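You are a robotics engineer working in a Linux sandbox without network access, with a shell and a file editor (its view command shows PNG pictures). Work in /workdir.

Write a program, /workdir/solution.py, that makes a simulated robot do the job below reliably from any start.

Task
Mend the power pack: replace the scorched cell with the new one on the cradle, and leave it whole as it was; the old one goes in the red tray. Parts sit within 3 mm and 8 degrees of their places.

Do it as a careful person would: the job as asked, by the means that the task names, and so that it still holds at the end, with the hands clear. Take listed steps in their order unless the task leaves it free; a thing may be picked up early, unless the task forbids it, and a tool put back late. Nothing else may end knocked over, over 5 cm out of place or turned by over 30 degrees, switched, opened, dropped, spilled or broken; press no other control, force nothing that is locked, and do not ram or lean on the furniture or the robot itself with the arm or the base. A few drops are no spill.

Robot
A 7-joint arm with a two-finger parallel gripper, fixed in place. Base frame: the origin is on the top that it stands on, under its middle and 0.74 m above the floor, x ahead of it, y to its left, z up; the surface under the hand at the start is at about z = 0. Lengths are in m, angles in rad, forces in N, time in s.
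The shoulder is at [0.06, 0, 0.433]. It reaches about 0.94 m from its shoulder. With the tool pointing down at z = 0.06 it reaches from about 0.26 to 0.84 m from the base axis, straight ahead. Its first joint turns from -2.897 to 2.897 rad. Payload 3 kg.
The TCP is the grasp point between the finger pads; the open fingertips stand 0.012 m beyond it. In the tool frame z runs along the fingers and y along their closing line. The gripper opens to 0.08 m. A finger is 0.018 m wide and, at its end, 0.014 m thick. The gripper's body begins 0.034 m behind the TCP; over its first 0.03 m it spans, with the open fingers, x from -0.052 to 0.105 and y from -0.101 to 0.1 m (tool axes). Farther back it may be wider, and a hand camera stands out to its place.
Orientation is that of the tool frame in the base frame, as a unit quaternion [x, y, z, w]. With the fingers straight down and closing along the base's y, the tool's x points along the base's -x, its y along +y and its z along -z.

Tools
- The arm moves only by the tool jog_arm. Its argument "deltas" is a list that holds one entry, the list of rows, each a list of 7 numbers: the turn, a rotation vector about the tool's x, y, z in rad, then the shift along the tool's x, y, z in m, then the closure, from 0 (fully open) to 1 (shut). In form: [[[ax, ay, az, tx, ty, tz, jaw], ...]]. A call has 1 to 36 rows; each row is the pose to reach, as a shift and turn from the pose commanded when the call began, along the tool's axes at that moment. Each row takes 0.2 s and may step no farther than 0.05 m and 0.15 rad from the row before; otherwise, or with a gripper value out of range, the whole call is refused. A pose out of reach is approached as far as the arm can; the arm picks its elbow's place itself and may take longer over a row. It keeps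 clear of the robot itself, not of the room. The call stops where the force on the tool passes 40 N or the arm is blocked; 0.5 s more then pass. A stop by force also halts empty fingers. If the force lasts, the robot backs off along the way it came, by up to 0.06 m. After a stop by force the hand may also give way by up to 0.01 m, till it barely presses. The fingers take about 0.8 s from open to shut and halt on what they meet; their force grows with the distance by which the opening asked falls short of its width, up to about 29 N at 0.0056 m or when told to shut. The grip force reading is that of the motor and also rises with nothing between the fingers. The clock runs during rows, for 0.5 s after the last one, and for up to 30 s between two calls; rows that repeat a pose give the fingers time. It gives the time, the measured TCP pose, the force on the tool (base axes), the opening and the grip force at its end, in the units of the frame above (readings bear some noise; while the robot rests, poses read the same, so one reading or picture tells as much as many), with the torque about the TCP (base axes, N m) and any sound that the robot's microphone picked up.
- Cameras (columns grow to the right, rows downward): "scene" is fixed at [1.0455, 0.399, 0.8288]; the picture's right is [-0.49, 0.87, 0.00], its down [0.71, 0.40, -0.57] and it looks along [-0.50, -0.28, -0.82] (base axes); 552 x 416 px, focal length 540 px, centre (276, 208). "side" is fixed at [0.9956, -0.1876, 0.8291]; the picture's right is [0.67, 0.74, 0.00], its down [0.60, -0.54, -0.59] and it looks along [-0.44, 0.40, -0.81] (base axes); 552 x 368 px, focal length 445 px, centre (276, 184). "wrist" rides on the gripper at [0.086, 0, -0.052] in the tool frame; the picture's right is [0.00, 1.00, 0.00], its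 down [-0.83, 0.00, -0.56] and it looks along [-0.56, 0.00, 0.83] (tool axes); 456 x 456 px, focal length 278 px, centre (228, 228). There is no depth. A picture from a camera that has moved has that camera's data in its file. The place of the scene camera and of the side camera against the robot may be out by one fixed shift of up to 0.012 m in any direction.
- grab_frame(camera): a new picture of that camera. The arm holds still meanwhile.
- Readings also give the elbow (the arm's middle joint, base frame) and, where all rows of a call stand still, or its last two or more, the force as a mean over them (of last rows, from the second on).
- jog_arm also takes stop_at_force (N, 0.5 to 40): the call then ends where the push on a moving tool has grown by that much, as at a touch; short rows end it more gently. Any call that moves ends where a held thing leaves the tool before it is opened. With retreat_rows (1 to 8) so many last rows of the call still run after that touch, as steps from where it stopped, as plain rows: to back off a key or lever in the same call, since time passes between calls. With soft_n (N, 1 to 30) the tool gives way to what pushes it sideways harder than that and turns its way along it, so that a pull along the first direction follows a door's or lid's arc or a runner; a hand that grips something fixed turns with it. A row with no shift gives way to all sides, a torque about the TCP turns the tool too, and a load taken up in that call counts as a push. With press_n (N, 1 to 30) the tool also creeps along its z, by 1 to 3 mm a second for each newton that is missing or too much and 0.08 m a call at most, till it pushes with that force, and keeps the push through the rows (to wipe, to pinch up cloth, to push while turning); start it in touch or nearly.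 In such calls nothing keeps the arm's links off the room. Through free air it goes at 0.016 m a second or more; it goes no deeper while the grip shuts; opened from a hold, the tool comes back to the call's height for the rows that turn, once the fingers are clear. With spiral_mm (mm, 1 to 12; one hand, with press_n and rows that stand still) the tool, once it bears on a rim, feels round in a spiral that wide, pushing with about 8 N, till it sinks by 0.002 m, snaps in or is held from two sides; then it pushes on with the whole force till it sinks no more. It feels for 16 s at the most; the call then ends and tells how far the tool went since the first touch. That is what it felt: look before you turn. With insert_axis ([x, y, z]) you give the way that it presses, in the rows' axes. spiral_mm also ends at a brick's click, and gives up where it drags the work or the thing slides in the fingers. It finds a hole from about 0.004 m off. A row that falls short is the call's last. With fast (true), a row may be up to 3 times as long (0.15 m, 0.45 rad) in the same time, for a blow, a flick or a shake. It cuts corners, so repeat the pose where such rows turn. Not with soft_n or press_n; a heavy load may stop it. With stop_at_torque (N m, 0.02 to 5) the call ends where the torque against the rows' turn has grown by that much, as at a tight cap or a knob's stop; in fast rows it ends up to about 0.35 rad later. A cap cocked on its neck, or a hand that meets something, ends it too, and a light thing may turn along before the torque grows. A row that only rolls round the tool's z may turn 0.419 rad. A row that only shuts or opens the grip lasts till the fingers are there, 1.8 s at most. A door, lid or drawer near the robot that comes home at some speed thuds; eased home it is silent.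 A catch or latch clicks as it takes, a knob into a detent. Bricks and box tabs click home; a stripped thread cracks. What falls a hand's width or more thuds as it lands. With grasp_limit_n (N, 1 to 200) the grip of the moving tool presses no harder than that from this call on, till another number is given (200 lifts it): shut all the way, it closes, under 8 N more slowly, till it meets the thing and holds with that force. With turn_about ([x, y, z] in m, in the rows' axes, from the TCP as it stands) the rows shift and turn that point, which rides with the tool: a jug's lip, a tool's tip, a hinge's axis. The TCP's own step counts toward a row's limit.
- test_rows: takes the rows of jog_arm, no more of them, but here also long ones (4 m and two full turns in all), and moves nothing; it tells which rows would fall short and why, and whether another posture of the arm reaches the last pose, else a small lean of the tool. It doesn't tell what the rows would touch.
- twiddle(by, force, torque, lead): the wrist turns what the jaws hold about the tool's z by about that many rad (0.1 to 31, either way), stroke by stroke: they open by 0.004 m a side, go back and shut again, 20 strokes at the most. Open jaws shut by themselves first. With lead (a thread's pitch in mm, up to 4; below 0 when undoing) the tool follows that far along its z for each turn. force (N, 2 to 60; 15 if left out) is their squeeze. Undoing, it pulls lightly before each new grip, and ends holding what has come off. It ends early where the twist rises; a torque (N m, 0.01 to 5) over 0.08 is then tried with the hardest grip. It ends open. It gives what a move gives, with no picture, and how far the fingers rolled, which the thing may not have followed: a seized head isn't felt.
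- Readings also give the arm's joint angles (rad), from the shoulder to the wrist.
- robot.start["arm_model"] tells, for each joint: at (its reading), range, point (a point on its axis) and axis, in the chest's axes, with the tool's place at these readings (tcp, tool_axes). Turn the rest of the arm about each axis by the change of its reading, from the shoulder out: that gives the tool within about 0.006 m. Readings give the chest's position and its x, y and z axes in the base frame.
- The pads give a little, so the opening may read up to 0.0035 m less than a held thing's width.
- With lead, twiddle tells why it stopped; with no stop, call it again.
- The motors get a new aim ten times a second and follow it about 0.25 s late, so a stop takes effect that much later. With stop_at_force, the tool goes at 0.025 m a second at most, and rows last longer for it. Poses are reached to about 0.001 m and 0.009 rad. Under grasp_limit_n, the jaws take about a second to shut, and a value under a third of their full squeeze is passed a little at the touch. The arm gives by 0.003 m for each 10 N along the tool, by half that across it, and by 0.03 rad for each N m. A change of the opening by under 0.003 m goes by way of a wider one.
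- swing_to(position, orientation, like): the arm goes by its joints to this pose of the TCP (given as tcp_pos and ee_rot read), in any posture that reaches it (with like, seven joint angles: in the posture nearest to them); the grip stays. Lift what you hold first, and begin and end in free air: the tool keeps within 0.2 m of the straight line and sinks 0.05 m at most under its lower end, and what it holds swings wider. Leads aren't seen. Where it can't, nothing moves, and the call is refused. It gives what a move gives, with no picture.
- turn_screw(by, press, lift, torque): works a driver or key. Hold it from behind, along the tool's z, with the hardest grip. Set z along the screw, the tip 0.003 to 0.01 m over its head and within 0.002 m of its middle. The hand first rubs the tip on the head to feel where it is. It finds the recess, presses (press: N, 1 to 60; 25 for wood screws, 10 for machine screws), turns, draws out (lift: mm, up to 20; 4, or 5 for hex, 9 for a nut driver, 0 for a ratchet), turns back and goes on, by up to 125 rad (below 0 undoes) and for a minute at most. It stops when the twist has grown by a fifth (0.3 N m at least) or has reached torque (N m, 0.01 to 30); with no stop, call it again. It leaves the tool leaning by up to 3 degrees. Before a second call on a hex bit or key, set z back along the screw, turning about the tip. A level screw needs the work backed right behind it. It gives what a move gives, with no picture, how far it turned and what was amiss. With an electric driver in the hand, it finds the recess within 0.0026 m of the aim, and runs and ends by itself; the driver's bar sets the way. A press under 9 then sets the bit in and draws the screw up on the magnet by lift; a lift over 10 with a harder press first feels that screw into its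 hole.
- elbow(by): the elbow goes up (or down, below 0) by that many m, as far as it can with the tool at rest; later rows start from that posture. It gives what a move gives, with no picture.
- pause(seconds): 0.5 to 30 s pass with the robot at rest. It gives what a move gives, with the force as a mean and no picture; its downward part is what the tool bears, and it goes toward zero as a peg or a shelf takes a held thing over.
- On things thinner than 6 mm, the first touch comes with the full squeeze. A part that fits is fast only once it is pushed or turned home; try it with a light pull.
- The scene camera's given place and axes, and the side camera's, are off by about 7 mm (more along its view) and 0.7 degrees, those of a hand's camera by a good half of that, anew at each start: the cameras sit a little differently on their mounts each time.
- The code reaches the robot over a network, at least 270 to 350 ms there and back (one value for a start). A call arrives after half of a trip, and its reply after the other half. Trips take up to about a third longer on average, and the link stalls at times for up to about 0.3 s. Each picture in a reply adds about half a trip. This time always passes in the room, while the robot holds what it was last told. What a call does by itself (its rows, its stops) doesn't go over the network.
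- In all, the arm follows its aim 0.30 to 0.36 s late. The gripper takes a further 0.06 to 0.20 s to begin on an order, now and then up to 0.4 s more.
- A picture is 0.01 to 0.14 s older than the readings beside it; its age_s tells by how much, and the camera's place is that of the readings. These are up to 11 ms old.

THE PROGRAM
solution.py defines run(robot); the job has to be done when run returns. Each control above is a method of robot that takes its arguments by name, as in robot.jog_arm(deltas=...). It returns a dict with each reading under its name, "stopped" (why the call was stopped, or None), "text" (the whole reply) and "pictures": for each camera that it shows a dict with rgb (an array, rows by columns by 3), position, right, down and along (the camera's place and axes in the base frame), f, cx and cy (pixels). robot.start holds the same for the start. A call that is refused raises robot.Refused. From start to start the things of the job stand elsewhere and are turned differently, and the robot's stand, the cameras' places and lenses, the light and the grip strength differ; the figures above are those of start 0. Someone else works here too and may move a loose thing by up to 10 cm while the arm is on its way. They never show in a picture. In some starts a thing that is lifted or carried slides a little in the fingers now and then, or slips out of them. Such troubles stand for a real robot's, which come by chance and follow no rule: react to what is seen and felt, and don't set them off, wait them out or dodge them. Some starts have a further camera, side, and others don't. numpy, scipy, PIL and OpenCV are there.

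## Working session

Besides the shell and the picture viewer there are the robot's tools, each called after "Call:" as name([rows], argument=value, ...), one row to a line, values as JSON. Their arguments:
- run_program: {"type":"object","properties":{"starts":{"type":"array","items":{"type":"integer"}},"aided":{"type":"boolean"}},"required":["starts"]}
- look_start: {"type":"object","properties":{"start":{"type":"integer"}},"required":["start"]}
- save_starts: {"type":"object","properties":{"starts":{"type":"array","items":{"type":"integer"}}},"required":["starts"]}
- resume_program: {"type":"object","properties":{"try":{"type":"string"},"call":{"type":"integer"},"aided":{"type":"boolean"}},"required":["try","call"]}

Start 0 reads:
time: 0.0
tcp_pos: [0.479, 0.2892, 0.3197]
ee_rot: [0.0, 1.0, 0.0, 0.0]
ft_force: [-0.4, 0.4, -0.5]
moment: [-0.02, -0.02, 0.01]
width: 0.0798
gripper_force: 0.1
joint angles: [0.6, 0.04, 0.003, 2.334, 0.0, 0.768, 0.604]
elbow: [0.1388, 0.0505, 0.7458]
chest position: [-0.0001, 0.0001, 0.433]
chest axes: [[1.0, 0.0, 0.0], [0.0, 1.0, 0.0], [0.0, 0.0, 1.0]]
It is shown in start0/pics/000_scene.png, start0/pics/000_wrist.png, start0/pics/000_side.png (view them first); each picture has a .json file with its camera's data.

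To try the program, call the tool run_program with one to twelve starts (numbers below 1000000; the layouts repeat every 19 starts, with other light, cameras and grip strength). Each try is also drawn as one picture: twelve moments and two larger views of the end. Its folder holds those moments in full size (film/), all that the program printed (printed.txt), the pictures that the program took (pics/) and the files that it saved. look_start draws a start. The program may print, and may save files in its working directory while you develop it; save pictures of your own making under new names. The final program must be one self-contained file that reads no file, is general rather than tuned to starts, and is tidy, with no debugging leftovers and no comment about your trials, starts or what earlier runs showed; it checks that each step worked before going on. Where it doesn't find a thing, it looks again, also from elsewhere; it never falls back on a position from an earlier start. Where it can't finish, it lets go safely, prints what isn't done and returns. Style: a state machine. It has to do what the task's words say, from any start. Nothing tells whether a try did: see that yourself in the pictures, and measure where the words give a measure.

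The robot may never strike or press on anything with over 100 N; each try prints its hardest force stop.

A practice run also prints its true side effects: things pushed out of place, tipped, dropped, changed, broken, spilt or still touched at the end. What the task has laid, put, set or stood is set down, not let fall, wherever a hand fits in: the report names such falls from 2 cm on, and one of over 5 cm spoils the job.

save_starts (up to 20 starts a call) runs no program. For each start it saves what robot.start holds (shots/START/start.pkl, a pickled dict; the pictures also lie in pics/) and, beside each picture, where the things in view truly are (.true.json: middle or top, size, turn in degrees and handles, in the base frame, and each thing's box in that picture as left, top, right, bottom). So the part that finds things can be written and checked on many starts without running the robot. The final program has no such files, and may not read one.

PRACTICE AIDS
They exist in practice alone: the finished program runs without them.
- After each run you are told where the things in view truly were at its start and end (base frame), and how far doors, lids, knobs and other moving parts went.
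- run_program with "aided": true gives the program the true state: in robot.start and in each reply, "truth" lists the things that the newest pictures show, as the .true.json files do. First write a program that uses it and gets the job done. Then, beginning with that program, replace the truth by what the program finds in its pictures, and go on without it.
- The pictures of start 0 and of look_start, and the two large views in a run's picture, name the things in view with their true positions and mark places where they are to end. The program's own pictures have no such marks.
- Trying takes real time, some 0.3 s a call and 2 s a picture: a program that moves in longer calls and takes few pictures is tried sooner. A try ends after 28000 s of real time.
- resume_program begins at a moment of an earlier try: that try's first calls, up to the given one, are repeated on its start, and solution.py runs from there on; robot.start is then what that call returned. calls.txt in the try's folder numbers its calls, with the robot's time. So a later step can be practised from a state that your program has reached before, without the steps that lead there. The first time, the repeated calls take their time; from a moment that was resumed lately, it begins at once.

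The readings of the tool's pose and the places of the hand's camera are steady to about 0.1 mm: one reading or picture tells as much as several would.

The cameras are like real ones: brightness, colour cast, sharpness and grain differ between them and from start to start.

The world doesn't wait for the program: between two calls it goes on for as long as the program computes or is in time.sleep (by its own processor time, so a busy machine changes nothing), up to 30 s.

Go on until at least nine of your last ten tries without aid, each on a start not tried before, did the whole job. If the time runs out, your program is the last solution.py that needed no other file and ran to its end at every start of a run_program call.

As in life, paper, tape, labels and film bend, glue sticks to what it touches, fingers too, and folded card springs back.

```bash
cd /workdir; ls -laR . | head -60; cat start0/pics/*.json; nproc; free -g
```

```text
.:
total 16
drwxr-xr-x  4 agent agent 4096 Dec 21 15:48 .
drwxr-xr-x 22 root  root  4096 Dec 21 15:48 ..
drwxr-xr-x  2 agent agent 4096 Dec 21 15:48 pics
drwxr-xr-x  3 agent agent 4096 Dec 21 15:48 start0

./pics:
total 8
drwxr-xr-x 2 agent agent 4096 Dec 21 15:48 .
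drwxr-xr-x 4 agent agent 4096 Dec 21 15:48 ..

./start0:
total 12
drwxr-xr-x 3 agent agent 4096 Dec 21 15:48 .
drwxr-xr-x 4 agent agent 4096 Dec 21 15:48 ..
drwxr-xr-x 2 agent agent 4096 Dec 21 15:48 pics

./start0/pics:
total 852
drwxr-xr-x 2 agent agent   4096 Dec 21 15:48 .
drwxr-xr-x 3 agent agent   4096 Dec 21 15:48 ..
-rw-r--r-- 1 agent agent    194 Jan  1  1970 000_scene.json
-rw-r--r-- 1 agent agent 321517 Jan  1  1970 000_scene.png
-rw-r--r-- 1 agent agent    198 Jan  1  1970 000_side.json
-rw-r--r-- 1 agent agent 291969 Jan  1  1970 000_side.png
-rw-r--r-- 1 agent agent    193 Jan  1  1970 000_wrist.json
-rw-r--r-- 1 agent agent 230862 Jan  1  1970 000_wrist.png
{"position": [1.0455, 0.399, 0.8288], "right": [-0.4922, 0.8705, 0.0], "down": [0.7122, 0.4027, -0.5749], "along": [-0.5005, -0.283, -0.8182], "f": 540.2, "cx": 276.0, "cy": 208.0, "age_s": 0.1}{"position": [0.9956, -0.1876, 0.8291], "right": [0.6738, 0.7389, 0.0], "down": [0.5957, -0.5432, -0.5917], "along": [-0.4372, 0.3987, -0.8062], "f": 445.0, "cx": 276.0, "cy": 184.0, "age_s": 0.063}{"position": [0.3935, 0.2882, 0.3718], "right": [-0.0, 1.0, 0.0002], "down": [0.8268, -0.0001, 0.5624], "along": [0.5624, 0.0002, -0.8268], "f": 277.5, "cx": 228.0, "cy": 228.0, "age_s": 0.035}2
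               total        used        free      shared  buff/cache   available
Mem:               3           0           3           0           0           3
Swap:              0           0           0
```

View /workdir/start0/pics/000_scene.png

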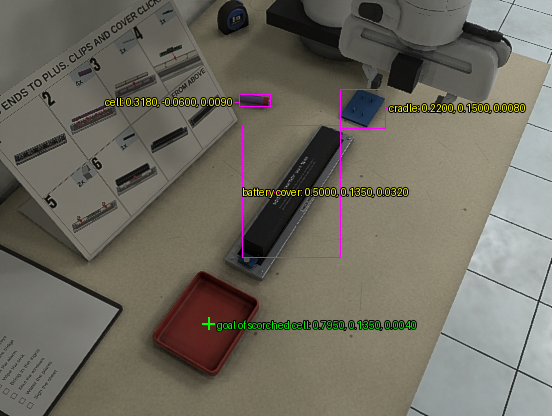

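View /workdir/start0/pics/000_wrist.png

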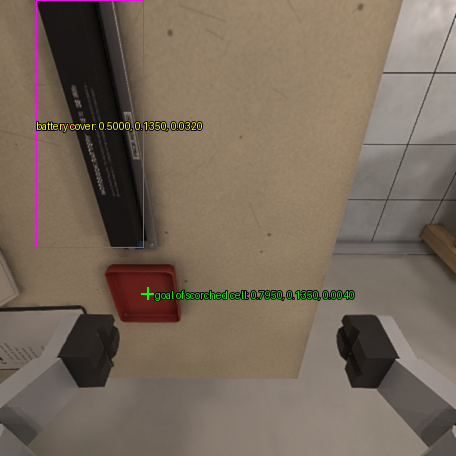

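View /workdir/start0/pics/000_side.png

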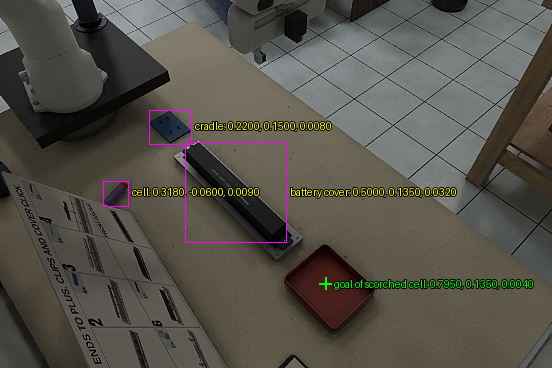

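Call:
save_starts(starts=[0,1,2,3,4,5,6,7,8,9,10,11,12,13,14,15,16,17,18])

```text
shots/0: start.pkl, pics/000_scene.true.json, pics/000_wrist.true.json, pics/000_side.true.json
shots/1: start.pkl, pics/000_scene.true.json, pics/000_wrist.true.json, pics/000_side.true.json
shots/2: start.pkl, pics/000_scene.true.json, pics/000_wrist.true.json, pics/000_side.true.json
shots/3: start.pkl, pics/000_scene.true.json, pics/000_wrist.true.json, pics/000_side.true.json
shots/4: start.pkl, pics/000_scene.true.json, pics/000_wrist.true.json, pics/000_side.true.json
shots/5: start.pkl, pics/000_scene.true.json, pics/000_wrist.true.json, pics/000_side.true.json
shots/6: start.pkl, pics/000_scene.true.json, pics/000_wrist.true.json, pics/000_side.true.json
shots/7: start.pkl, pics/000_scene.true.json, pics/000_wrist.true.json, pics/000_side.true.json
shots/8: start.pkl, pics/000_scene.true.json, pics/000_wrist.true.json, pics/000_side.true.json
shots/9: start.pkl, pics/000_scene.true.json, pics/000_wrist.true.json, pics/000_side.true.json
shots/10: start.pkl, pics/000_scene.true.json, pics/000_wrist.true.json, pics/000_side.true.json
shots/11: start.pkl, pics/000_scene.true.json, pics/000_wrist.true.json, pics/000_side.true.json
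shots/12: start.pkl, pics/000_scene.true.json, pics/000_wrist.true.json, pics/000_side.true.json
shots/13: start.pkl, pics/000_scene.true.json, pics/000_wrist.true.json, pics/000_side.true.json
shots/14: start.pkl, pics/000_scene.true.json, pics/000_wrist.true.json, pics/000_side.true.json
shots/15: start.pkl, pics/000_scene.true.json, pics/000_wrist.true.json, pics/000_side.true.json
shots/16: start.pkl, pics/000_scene.true.json, pics/000_wrist.true.json, pics/000_side.true.json
shots/17: start.pkl, pics/000_scene.true.json, pics/000_wrist.true.json, pics/000_side.true.json
shots/18: start.pkl, pics/000_scene.true.json, pics/000_wrist.true.json, pics/000_side.true.json
```

Call:
look_start(start=1)

```text
time: 0.0
tcp_pos: [0.4567, -0.1634, 0.3512]
ee_rot: [0.0, 1.0, 0.001, 0.0]
ft_force: [0.3, 0.2, -0.2]
moment: [-0.01, 0.01, 0.0]
width: 0.0801
gripper_force: 0.0
joint angles: [0.161, -0.284, -0.555, 2.56, -0.199, 0.836, -0.241]
elbow: [0.0437, -0.0465, 0.7554]
chest position: [-0.0001, 0.0, 0.4329]
chest axes: [[1.0, 0.0, 0.0], [0.0, 1.0, 0.0], [0.0, 0.0, 1.0]]
pictures: runs/002_start1/pics/000_scene.png, runs/002_start1/pics/000_wrist.png, runs/002_start1/pics/000_side.png
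```

```bash
cd /workdir; ls shots/0/pics; cat shots/0/pics/*.true.json; python3 -c "
import pickle
d=pickle.load(open('shots/0/start.pkl','rb'))
for k,v in d.items():
    if k=='pictures':
        for c,p in v.items(): print(c,{a:(b if a!='rgb' else b.shape) for a,b in p.items()})
    else: print(k,v)
"; python3 -V; pip list 2>/dev/null
```

```text
000_scene.json
000_scene.png
000_scene.true.json
000_side.json
000_side.png
000_side.true.json
000_wrist.json
000_wrist.png
000_wrist.true.json
{"time_s": 0.0, "things": [{"name": "cell", "centre": [0.318, -0.06, 0.009], "size": [0.065, 0.018, 0.018], "yaw": 108.0, "tilt": 0, "foot_top_z": [0.0, 0.018], "box": [239, 94, 270, 106]}, {"name": "battery cover", "centre": [0.5, 0.135, 0.032], "size": [0.302, 0.04, 0.034], "yaw": 180.0, "tilt": 0, "foot_top_z": [0.015, 0.049], "box": [242, 125, 340, 257]}, {"name": "scrap", "top": [0.795, 0.135, 0.004], "size": [0.134, 0.114], "yaw": 180.0}, {"name": "cradle", "centre": [0.22, 0.15, 0.008], "size": [0.096, 0.064, 0.015], "yaw": 180.0, "tilt": 0, "foot_top_z": [0.0, 0.015], "box": [340, 89, 385, 128]}]}{"time_s": 0.0, "things": [{"name": "cell", "centre": [0.318, -0.06, 0.009], "size": [0.065, 0.018, 0.018], "yaw": 108.0, "tilt": 0, "foot_top_z": [0.0, 0.018], "box": [103, 181, 128, 206]}, {"name": "battery cover", "centre": [0.5, 0.135, 0.032], "size": [0.302, 0.04, 0.034], "yaw": 180.0, "tilt": 0, "foot_top_z": [0.015, 0.049], "box": [185, 142, 286, 242]}, {"name": "scrap", "top": [0.795, 0.135, 0.004], "size": [0.134, 0.114], "yaw": 180.0}, {"name": "cradle", "centre": [0.22, 0.15, 0.008], "size": [0.096, 0.064, 0.015], "yaw": 180.0, "tilt": 0, "foot_top_z": [0.0, 0.015], "box": [149, 110, 191, 144]}]}{"time_s": 0.0, "things": [{"name": "cell", "centre": [0.318, -0.06, 0.009], "size":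 [0.065, 0.018, 0.018], "yaw": 108.0, "tilt": 0, "foot_top_z": [0.0, 0.018]}, {"name": "battery cover", "centre": [0.5, 0.135, 0.032], "size": [0.302, 0.04, 0.034], "yaw": 180.0, "tilt": 0, "foot_top_z": [0.015, 0.049], "box": [36, 0, 143, 247]}, {"name": "scrap", "top": [0.795, 0.135, 0.004], "size": [0.134, 0.114], "yaw": 180.0}, {"name": "cradle", "centre": [0.22, 0.15, 0.008], "size": [0.096, 0.064, 0.015], "yaw": 180.0, "tilt": 0, "foot_top_z": [0.0, 0.015]}]}stopped None
text time: 0.0
tcp_pos: [0.479, 0.2892, 0.3197]
ee_rot: [0.0, 1.0, 0.0, 0.0]
ft_force: [-0.4, 0.4, -0.5]
moment: [-0.02, -0.02, 0.01]
width: 0.0798
gripper_force: 0.1
joint angles: [0.6, 0.04, 0.003, 2.334, 0.0, 0.768, 0.604]
elbow: [0.1388, 0.0505, 0.7458]
chest position: [-0.0001, 0.0001, 0.433]
chest axes: [[1.0, 0.0, 0.0], [0.0, 1.0, 0.0], [0.0, 0.0, 1.0]]
time 0.0
tcp_pos [0.479, 0.2892, 0.3197]
ee_rot [0.0, 1.0, 0.0, 0.0]
ft_force [-0.4, 0.4, -0.5]
moment [-0.02, -0.02, 0.01]
width 0.0798
gripper_force 0.1
joint angles [0.6, 0.04, 0.003, 2.334, 0.0, 0.768, 0.604]
elbow [0.1388, 0.0505, 0.7458]
chest position [-0.0001, 0.0001, 0.433]
chest axes [[1.0, 0.0, 0.0], [0.0, 1.0, 0.0], [0.0, 0.0, 1.0]]
scene {'position': array([1.0455, 0.399 , 0.8288]), 'right': array([-0.4922,  0.8705,  0.    ]), 'down': array([ 0.7122,  0.4027, -0.5749]), 'along': array([-0.5005, -0.283 , -0.8182]), 'f': 540.2, 'cx': 276.0, 'cy': 208.0, 'age_s': 0.1, 'rgb': (416, 552, 3)}
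wrist {'position': array([0.3935, 0.2882, 0.3718]), 'right': array([-0.e+00,  1.e+00,  2.e-04]), 'down': array([ 8.268e-01, -1.000e-04,  5.624e-01]), 'along': array([ 5.624e-01,  2.000e-04, -8.268e-01]), 'f': 277.5, 'cx': 228.0, 'cy': 228.0, 'age_s': 0.035, 'rgb': (456, 456, 3)}
side {'position': array([ 0.9956, -0.1876,  0.8291]), 'right': array([0.6738, 0.7389, 0.    ]), 'down': array([ 0.5957, -0.5432, -0.5917]), 'along': array([-0.4372,  0.3987, -0.8062]), 'f': 445.0, 'cx': 276.0, 'cy': 184.0, 'age_s': 0.063, 'rgb': (368, 552, 3)}
arm_model {'at': [0.5997, 0.04014, 0.00436, 2.33263, -0.00035, 0.76882, 0.60423], 'range': [[-2.86234, 2.86234], [-1.72788, 1.72788], [-2.86234, 2.86234], [0.10472, 3.03687], [-2.86234, 2.86234], [-0.57596, 3.12414], [-3.64774, 2.07694]], 'point': [[0.06, 0.0, 0.0], [0.06, 0.0, 0.0], [0.0705, 0.0072, 0.3158], [0.1383, 0.054, 0.3125], [0.4068, 0.2393, 0.0938], [0.4068, 0.2393, 0.0938], [0.4792, 0.2893, -0.0132]], 'axis': [[0.0, 0.0, 1.0], [-0.5644, 0.8255, 0.0], [0.0331, 0.0227, 0.9992], [-0.568, 0.823, 0.0002], [0.5721, 0.395, -0.7188], [-0.5682, 0.8229, 0.0], [0.0, 0.0, -1.0]], 'slides': [False, False, False, False, False, False, False], 'tcp': [0.4792, 0.2893, -0.1132], 'tool_axes': [[-1.0, 0.0, 0.0], [0.0, 1.0, 0.0], [0.0, 0.0, -1.0]]}
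Python 3.13.15
```

```bash
cd /workdir; python3 -c "
import pickle,cv2,numpy as np
ims=[]
for s in range(19):
    d=pickle.load(open(f'shots/{s}/start.pkl','rb'))
    im=d['pictures']['scene']['rgb'][:,:,::-1].copy()
    print(s,{c:p['rgb'].shape for c,p in d['pictures'].items()}, d['tcp_pos'], d['ee_rot'])
    im=cv2.resize(im,(552,416))
    cv2.putText(im,str(s),(5,25),0,0.9,(0,255,255),2)
    ims.append(im)
ims.append(ims[0]*0)
cv2.imwrite('pics/m0.png',np.vstack([np.hstack(ims[i*3:i*3+3]) for i in range(3)]))
cv2.imwrite('pics/m1.png',np.vstack([np.hstack(ims[9+i*3:9+i*3+3]) for i in range(3)]))
"
```

```text
0 {'scene': (416, 552, 3), 'wrist': (456, 456, 3), 'side': (368, 552, 3)} [0.479, 0.2892, 0.3197] [0.0, 1.0, 0.0, 0.0]
1 {'scene': (416, 552, 3), 'wrist': (456, 456, 3), 'side': (368, 552, 3)} [0.4567, -0.1634, 0.3512] [0.0, 1.0, 0.001, 0.0]
2 {'scene': (416, 552, 3), 'wrist': (456, 456, 3), 'side': (368, 552, 3)} [0.4339, 0.1393, 0.2571] [0.0, 1.0, 0.0, 0.0]
3 {'scene': (416, 552, 3), 'wrist': (456, 456, 3), 'side': (368, 552, 3)} [0.485, -0.0009, 0.2801] [0.0, 1.0, 0.0, 0.0]
4 {'scene': (416, 552, 3), 'wrist': (456, 456, 3), 'side': (368, 552, 3)} [0.4817, 0.2635, 0.303] [0.0, 1.0, 0.0, 0.0]
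5 {'scene': (416, 552, 3), 'wrist': (456, 456, 3), 'side': (368, 552, 3)} [0.4822, 0.0547, 0.287] [0.0, 1.0, 0.0, 0.0]
6 {'scene': (416, 552, 3), 'wrist': (456, 456, 3), 'side': (368, 552, 3)} [0.2404, 0.3963, 0.3219] [0.0, 1.0, 0.0, 0.0]
7 {'scene': (416, 552, 3), 'wrist': (456, 456, 3), 'side': (368, 552, 3)} [0.0799, 0.4453, 0.281] [-0.001, 1.0, 0.0, -0.001]
8 {'scene': (416, 552, 3), 'wrist': (456, 456, 3), 'side': (368, 552, 3)} [0.4279, 0.2337, 0.3408] [0.0, 1.0, 0.0, 0.0]
9 {'scene': (416, 552, 3), 'wrist': (456, 456, 3), 'side': (368, 552, 3)} [0.4566, -0.0537, 0.3075] [0.0, 1.0, 0.0, 0.0]
10 {'scene': (416, 552, 3), 'wrist': (456, 456, 3), 'side': (368, 552, 3)} [0.4516, 0.1451, 0.3108] [0.0, 1.0, 0.0, 0.0]
11 {'scene': (416, 552, 3), 'wrist': (456, 456, 3), 'side': (368, 552, 3)} [0.2196, 0.4326, 0.2551] [0.0, 1.0, 0.0, 0.0]
12 {'scene': (416, 552, 3), 'wrist': (456, 456, 3), 'side': (368, 552, 3)} [0.5446, -0.0999, 0.2487] [0.0, 1.0, 0.0, 0.0]
13 {'scene': (416, 552, 3), 'wrist': (456, 456, 3), 'side': (368, 552, 3)} [0.4049, 0.3163, 0.2931] [0.0, 1.0, 0.0, 0.0]
14 {'scene': (416, 552, 3), 'wrist': (456, 456, 3), 'side': (368, 552, 3)} [0.0409, 0.4306, 0.3107] [0.0, 1.0, 0.0, 0.0]
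15 {'scene': (416, 552, 3), 'wrist': (456, 456, 3), 'side': (368, 552, 3)} [0.4807, 0.0654, 0.3187] [0.0, 1.0, 0.0, 0.0]
16 {'scene': (416, 552, 3), 'wrist': (456, 456, 3), 'side': (368, 552, 3)} [0.031, 0.3784, 0.2789] [0.0, 1.0, 0.0, 0.0]
17 {'scene': (416, 552, 3), 'wrist': (456, 456, 3), 'side': (368, 552, 3)} [0.3387, 0.297, 0.3025] [0.0, 1.0, 0.0, 0.0]
18 {'scene': (416, 552, 3), 'wrist': (456, 456, 3), 'side': (368, 552, 3)} [0.4176, 0.3236, 0.2925] [0.0, 1.0, 0.0, 0.0]
```

View /workdir/pics/m0.png

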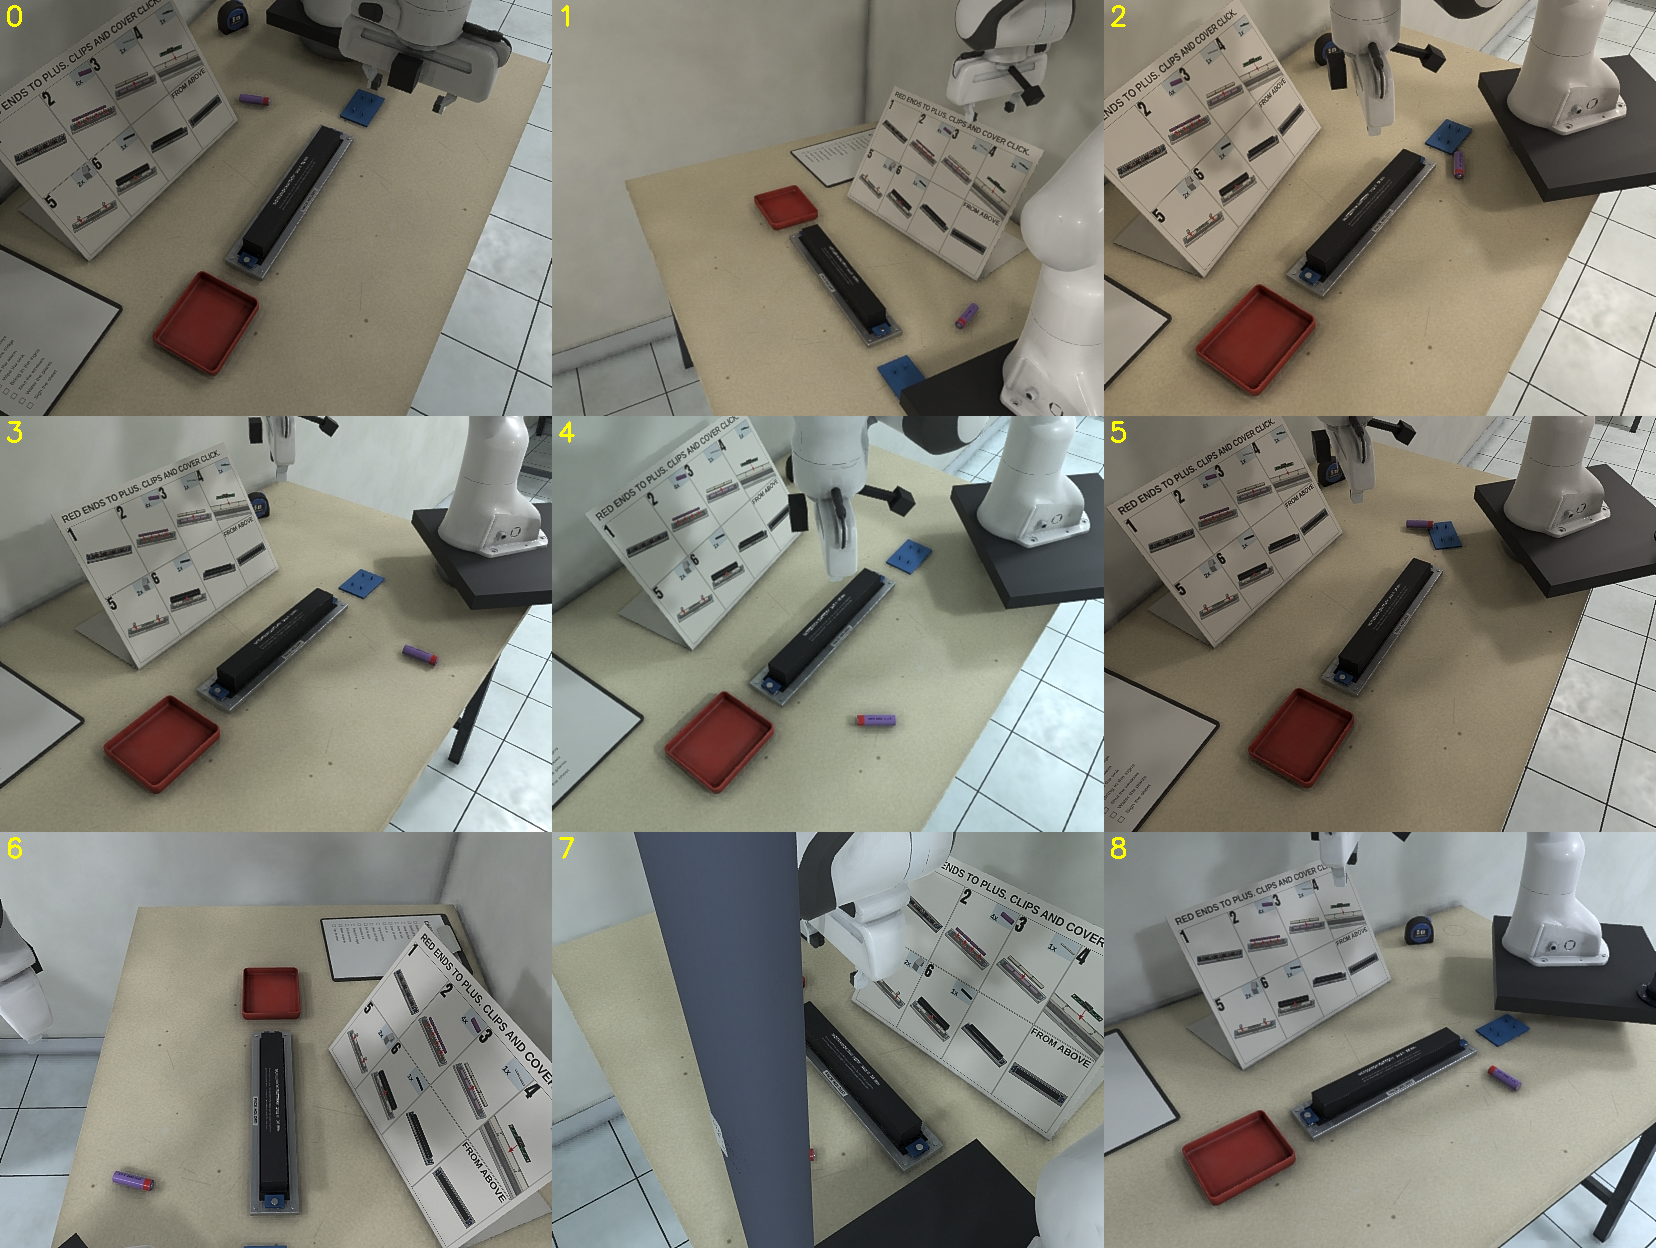

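View /workdir/pics/m1.png

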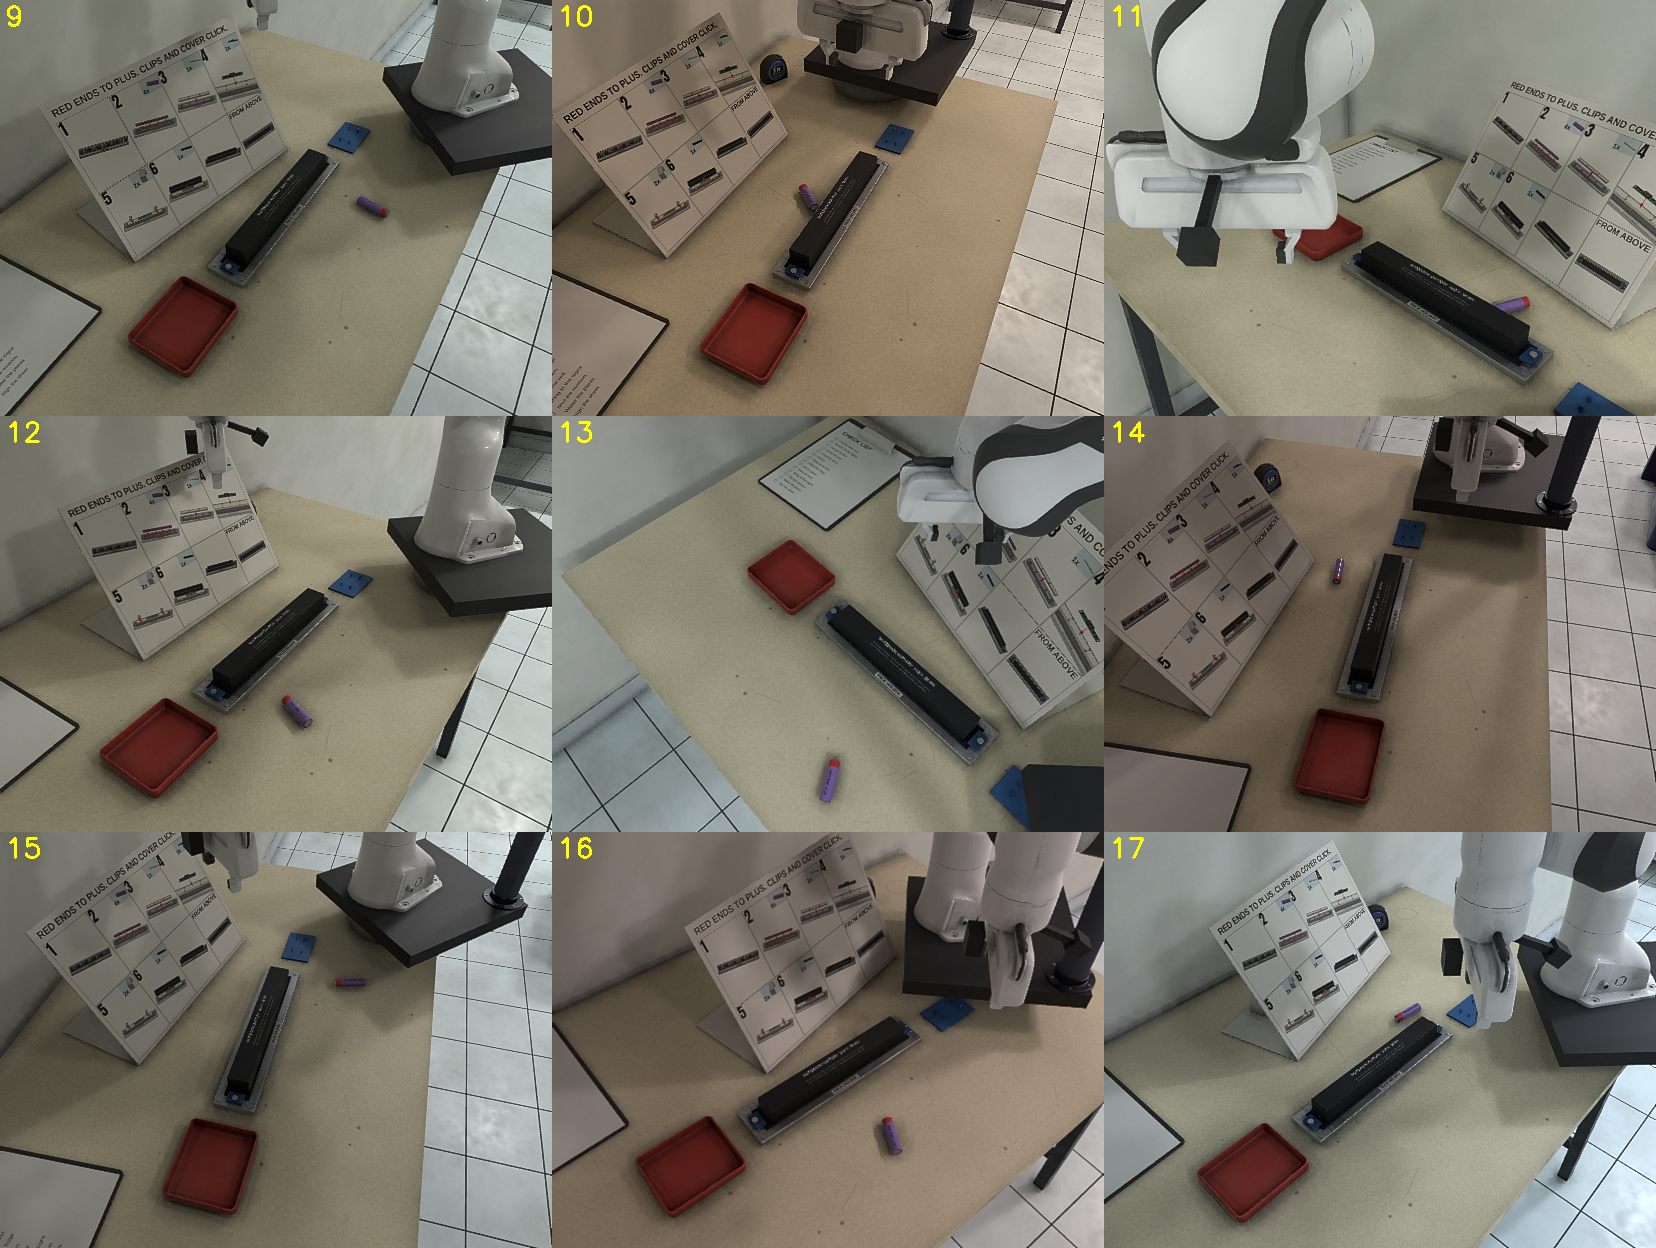

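```bash
cd /workdir; python3 -c "
import json
for s in range(19):
    d=json.load(open(f'shots/{s}/pics/000_scene.true.json'))
    print(s)
    for t in d['things']: print('   ',t['name'],t.get('centre',t.get('top')),t['size'],t['yaw'],t.get('tilt'), [k for k in t if k not in ('name','centre','top','size','yaw','tilt','foot_top_z','box')])
"
```

```text
0
    cell [0.318, -0.06, 0.009] [0.065, 0.018, 0.018] 108.0 0 []
    battery cover [0.5, 0.135, 0.032] [0.302, 0.04, 0.034] 180.0 0 []
    scrap [0.795, 0.135, 0.004] [0.134, 0.114] 180.0 None []
    cradle [0.22, 0.15, 0.008] [0.096, 0.064, 0.015] 180.0 0 []
1
    cell [0.294, -0.036, 0.009] [0.065, 0.018, 0.018] 114.0 0 []
    battery cover [0.5, 0.135, 0.032] [0.302, 0.04, 0.034] 180.0 0 []
    scrap [0.795, 0.135, 0.004] [0.134, 0.114] 180.0 None []
    leaflet [0.595, -0.168, 0.133] [0.42, 0.193, 0.265] -167.0 0 []
2
    cell [0.235, 0.039, 0.009] [0.065, 0.018, 0.018] 73.0 0 []
    battery cover [0.435, 0.131, 0.032] [0.302, 0.04, 0.034] -135.0 0 []
    scrap [0.644, 0.339, 0.004] [0.134, 0.114] -135.0 None []
    leaflet [0.686, -0.019, 0.133] [0.42, 0.193, 0.265] -125.0 0 []
    cradle [0.226, -0.057, 0.008] [0.096, 0.064, 0.015] -135.0 0 []
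    red tray [0.644, 0.339, 0.011] [0.14, 0.12, 0.022] -135.0 0 []
3
    cell [0.251, 0.265, 0.009] [0.065, 0.018, 0.018] 140.0 0 []
    battery cover [0.506, 0.201, 0.032] [0.302, 0.04, 0.034] -135.0 0 []
    scrap [0.714, 0.41, 0.004] [0.134, 0.114] -135.0 None []
    leaflet [0.688, 0.018, 0.133] [0.42, 0.193, 0.265] -134.0 0 []
    cradle [0.297, 0.014, 0.008] [0.096, 0.064, 0.015] -135.0 0 []
    tape measure [0.502, -0.332, 0.033] [0.072, 0.032, 0.067] -160.0 1 []
4
    cell [0.42, 0.375, 0.009] [0.065, 0.018, 0.018] -8.0 0 []
    battery cover [0.47, 0.166, 0.032] [0.302, 0.04, 0.034] -135.0 0 []
    scrap [0.679, 0.375, 0.004] [0.134, 0.114] -135.0 None []
    red tray [0.679, 0.375, 0.011] [0.14, 0.12, 0.022] -135.0 0 []
    leaflet [0.679, -0.049, 0.133] [0.42, 0.193, 0.265] -128.0 0 []
5
    cell [0.273, -0.139, 0.013] [0.065, 0.018, 0.018] 152.0 7 []
    battery cover [0.435, 0.131, 0.032] [0.302, 0.04, 0.034] -135.0 0 []
    scrap [0.644, 0.339, 0.004] [0.134, 0.114] -135.0 None []
    leaflet [0.678, -0.105, 0.133] [0.42, 0.193, 0.265] -139.0 0 []
    cradle [0.228, -0.096, 0.008] [0.096, 0.064, 0.015] -96.0 0 []
    red tray [0.644, 0.339, 0.011] [0.14, 0.12, 0.022] -135.0 0 []
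6
    cell [0.256, 0.27, 0.009] [0.065, 0.018, 0.018] -60.0 0 []
    battery cover [0.506, 0.201, 0.032] [0.302, 0.04, 0.034] -135.0 0 []
    scrap [0.714, 0.41, 0.004] [0.134, 0.114] -135.0 None []
7
    cell [-0.042, 0.377, 0.009] [0.065, 0.018, 0.018] -32.0 0 []
    battery cover [0.115, 0.45, 0.032] [0.302, 0.04, 0.034] -90.0 0 []
    scrap [0.115, 0.745, 0.004] [0.134, 0.114] -90.0 None []
    leaflet [0.353, 0.408, 0.133] [0.42, 0.193, 0.265] -80.0 0 []
    cradle [0.1, 0.17, 0.008] [0.096, 0.064, 0.015] -90.0 0 []
    red tray [0.115, 0.745, 0.011] [0.14, 0.12, 0.022] -90.0 0 []
8
    cell [0.123, 0.344, 0.009] [0.065, 0.018, 0.018] -39.0 0 []
    battery cover [0.329, 0.378, 0.032] [0.302, 0.04, 0.034] -135.0 0 []
    scrap [0.538, 0.587, 0.004] [0.134, 0.114] -135.0 None []
    leaflet [0.568, 0.164, 0.133] [0.42, 0.193, 0.265] -124.0 0 []
9
    cell [0.293, 0.204, 0.009] [0.065, 0.018, 0.018] 127.0 0 []
    battery cover [0.47, 0.166, 0.032] [0.302, 0.04, 0.034] -135.0 0 []
    scrap [0.679, 0.375, 0.004] [0.134, 0.114] -135.0 None []
    leaflet [0.633, 0.026, 0.133] [0.42, 0.193, 0.265] -145.0 0 []
    cradle [0.262, -0.021, 0.008] [0.096, 0.064, 0.015] -135.0 0 []
    tape measure [0.467, -0.368, 0.033] [0.072, 0.032, 0.067] -160.0 1 []
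10
    cell [0.488, 0.064, 0.009] [0.065, 0.018, 0.018] -130.0 0 []
    battery cover [0.5, 0.135, 0.032] [0.302, 0.04, 0.034] 180.0 0 []
    scrap [0.795, 0.135, 0.004] [0.134, 0.114] 180.0 None []
    cradle [0.22, 0.15, 0.008] [0.096, 0.064, 0.015] 180.0 0 []
    leaflet [0.528, -0.182, 0.133] [0.42, 0.193, 0.265] 178.0 0 []
11
    cell [0.43, 0.086, 0.009] [0.065, 0.018, 0.018] -68.0 0 []
    battery cover [0.435, 0.202, 0.032] [0.302, 0.04, 0.034] -135.0 0 []
    scrap [0.643, 0.41, 0.004] [0.134, 0.114] -135.0 None []
12
    cell [0.461, 0.341, 0.009] [0.065, 0.018, 0.018] -66.0 0 []
    battery cover [0.47, 0.166, 0.032] [0.302, 0.04, 0.034] -135.0 0 []
    scrap [0.679, 0.375, 0.004] [0.134, 0.114] -135.0 None []
    leaflet [0.628, -0.046, 0.133] [0.42, 0.193, 0.265] -136.0 0 []
    tape measure [0.467, -0.368, 0.033] [0.072, 0.032, 0.067] -160.0 1 []
    cradle [0.262, -0.021, 0.008] [0.096, 0.064, 0.015] -135.0 0 []
13
    cell [0.139, 0.496, 0.009] [0.065, 0.018, 0.018] -12.0 0 []
    battery cover [0.329, 0.378, 0.032] [0.302, 0.04, 0.034] -135.0 0 []
    scrap [0.537, 0.587, 0.004] [0.134, 0.114] -135.0 None []
    leaflet [0.465, 0.193, 0.133] [0.42, 0.193, 0.265] -152.0 0 []
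    red tray [0.537, 0.587, 0.011] [0.14, 0.12, 0.022] -135.0 0 []
    cradle [0.12, 0.191, 0.008] [0.096, 0.064, 0.015] -135.0 0 []
14
    cell [0.279, 0.386, 0.009] [0.065, 0.018, 0.018] 97.0 0 []
    battery cover [0.165, 0.5, 0.032] [0.302, 0.04, 0.034] -90.0 0 []
    scrap [0.165, 0.795, 0.004] [0.134, 0.114] -90.0 None []
    cradle [0.15, 0.22, 0.008] [0.096, 0.064, 0.015] -90.0 0 []
15
    cell [0.233, 0.142, 0.009] [0.065, 0.018, 0.018] -29.0 0 []
    battery cover [0.47, 0.166, 0.032] [0.302, 0.04, 0.034] -135.0 0 []
    scrap [0.679, 0.375, 0.004] [0.134, 0.114] -135.0 None []
    leaflet [0.587, -0.075, 0.133] [0.42, 0.193, 0.265] -147.0 0 []
    cradle [0.262, -0.021, 0.008] [0.096, 0.064, 0.015] -135.0 0 []
16
    cell [0.149, 0.494, 0.009] [0.065, 0.018, 0.018] -71.0 0 []
    battery cover [0.258, 0.378, 0.032] [0.302, 0.04, 0.034] -135.0 0 []
    scrap [0.467, 0.587, 0.004] [0.134, 0.114] -135.0 None []
    cradle [0.05, 0.191, 0.008] [0.096, 0.064, 0.015] -135.0 0 []
    leaflet [0.351, 0.16, 0.133] [0.42, 0.193, 0.265] -122.0 0 []
17
    cell [0.402, -0.011, 0.009] [0.065, 0.018, 0.018] 39.0 0 []
    battery cover [0.47, 0.166, 0.032] [0.302, 0.04, 0.034] -135.0 0 []
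    scrap [0.679, 0.375, 0.004] [0.134, 0.114] -135.0 None []
    cradle [0.262, -0.021, 0.008] [0.096, 0.064, 0.015] -135.0 0 []
18
    cell [0.331, 0.295, 0.009] [0.065, 0.018, 0.018] 42.0 0 []
    battery cover [0.435, 0.272, 0.032] [0.302, 0.04, 0.034] -135.0 0 []
    scrap [0.644, 0.481, 0.004] [0.134, 0.114] -135.0 None []
    leaflet [0.709, 0.143, 0.133] [0.42, 0.193, 0.265] -140.0 0 []
    red tray [0.644, 0.481, 0.011] [0.14, 0.12, 0.022] -135.0 0 []
    cradle [0.226, 0.085, 0.008] [0.096, 0.064, 0.015] -135.0 0 []
```

```bash
cd /workdir; python3 -c "
import pickle,cv2,numpy as np
ims=[]
for s in range(19):
    d=pickle.load(open(f'shots/{s}/start.pkl','rb'))
    im=d['pictures']['wrist']['rgb'][:,:,::-1].copy()
    im=cv2.resize(im,(380,380))
    cv2.putText(im,str(s),(5,25),0,0.9,(0,255,255),2)
    ims.append(im)
ims.append(ims[0]*0)
cv2.imwrite('pics/m2.png',np.vstack([np.hstack(ims[i*5:i*5+5]) for i in range(4)]))
d=pickle.load(open(f'shots/7/start.pkl','rb'))
im=d['pictures']['scene']['rgb'][:,:,::-1]
cv2.imwrite('pics/z7.png',cv2.resize(im[20:340,250:],None,fx=4,fy=4,interpolation=cv2.INTER_CUBIC))
"
```

```text
(no output)
```

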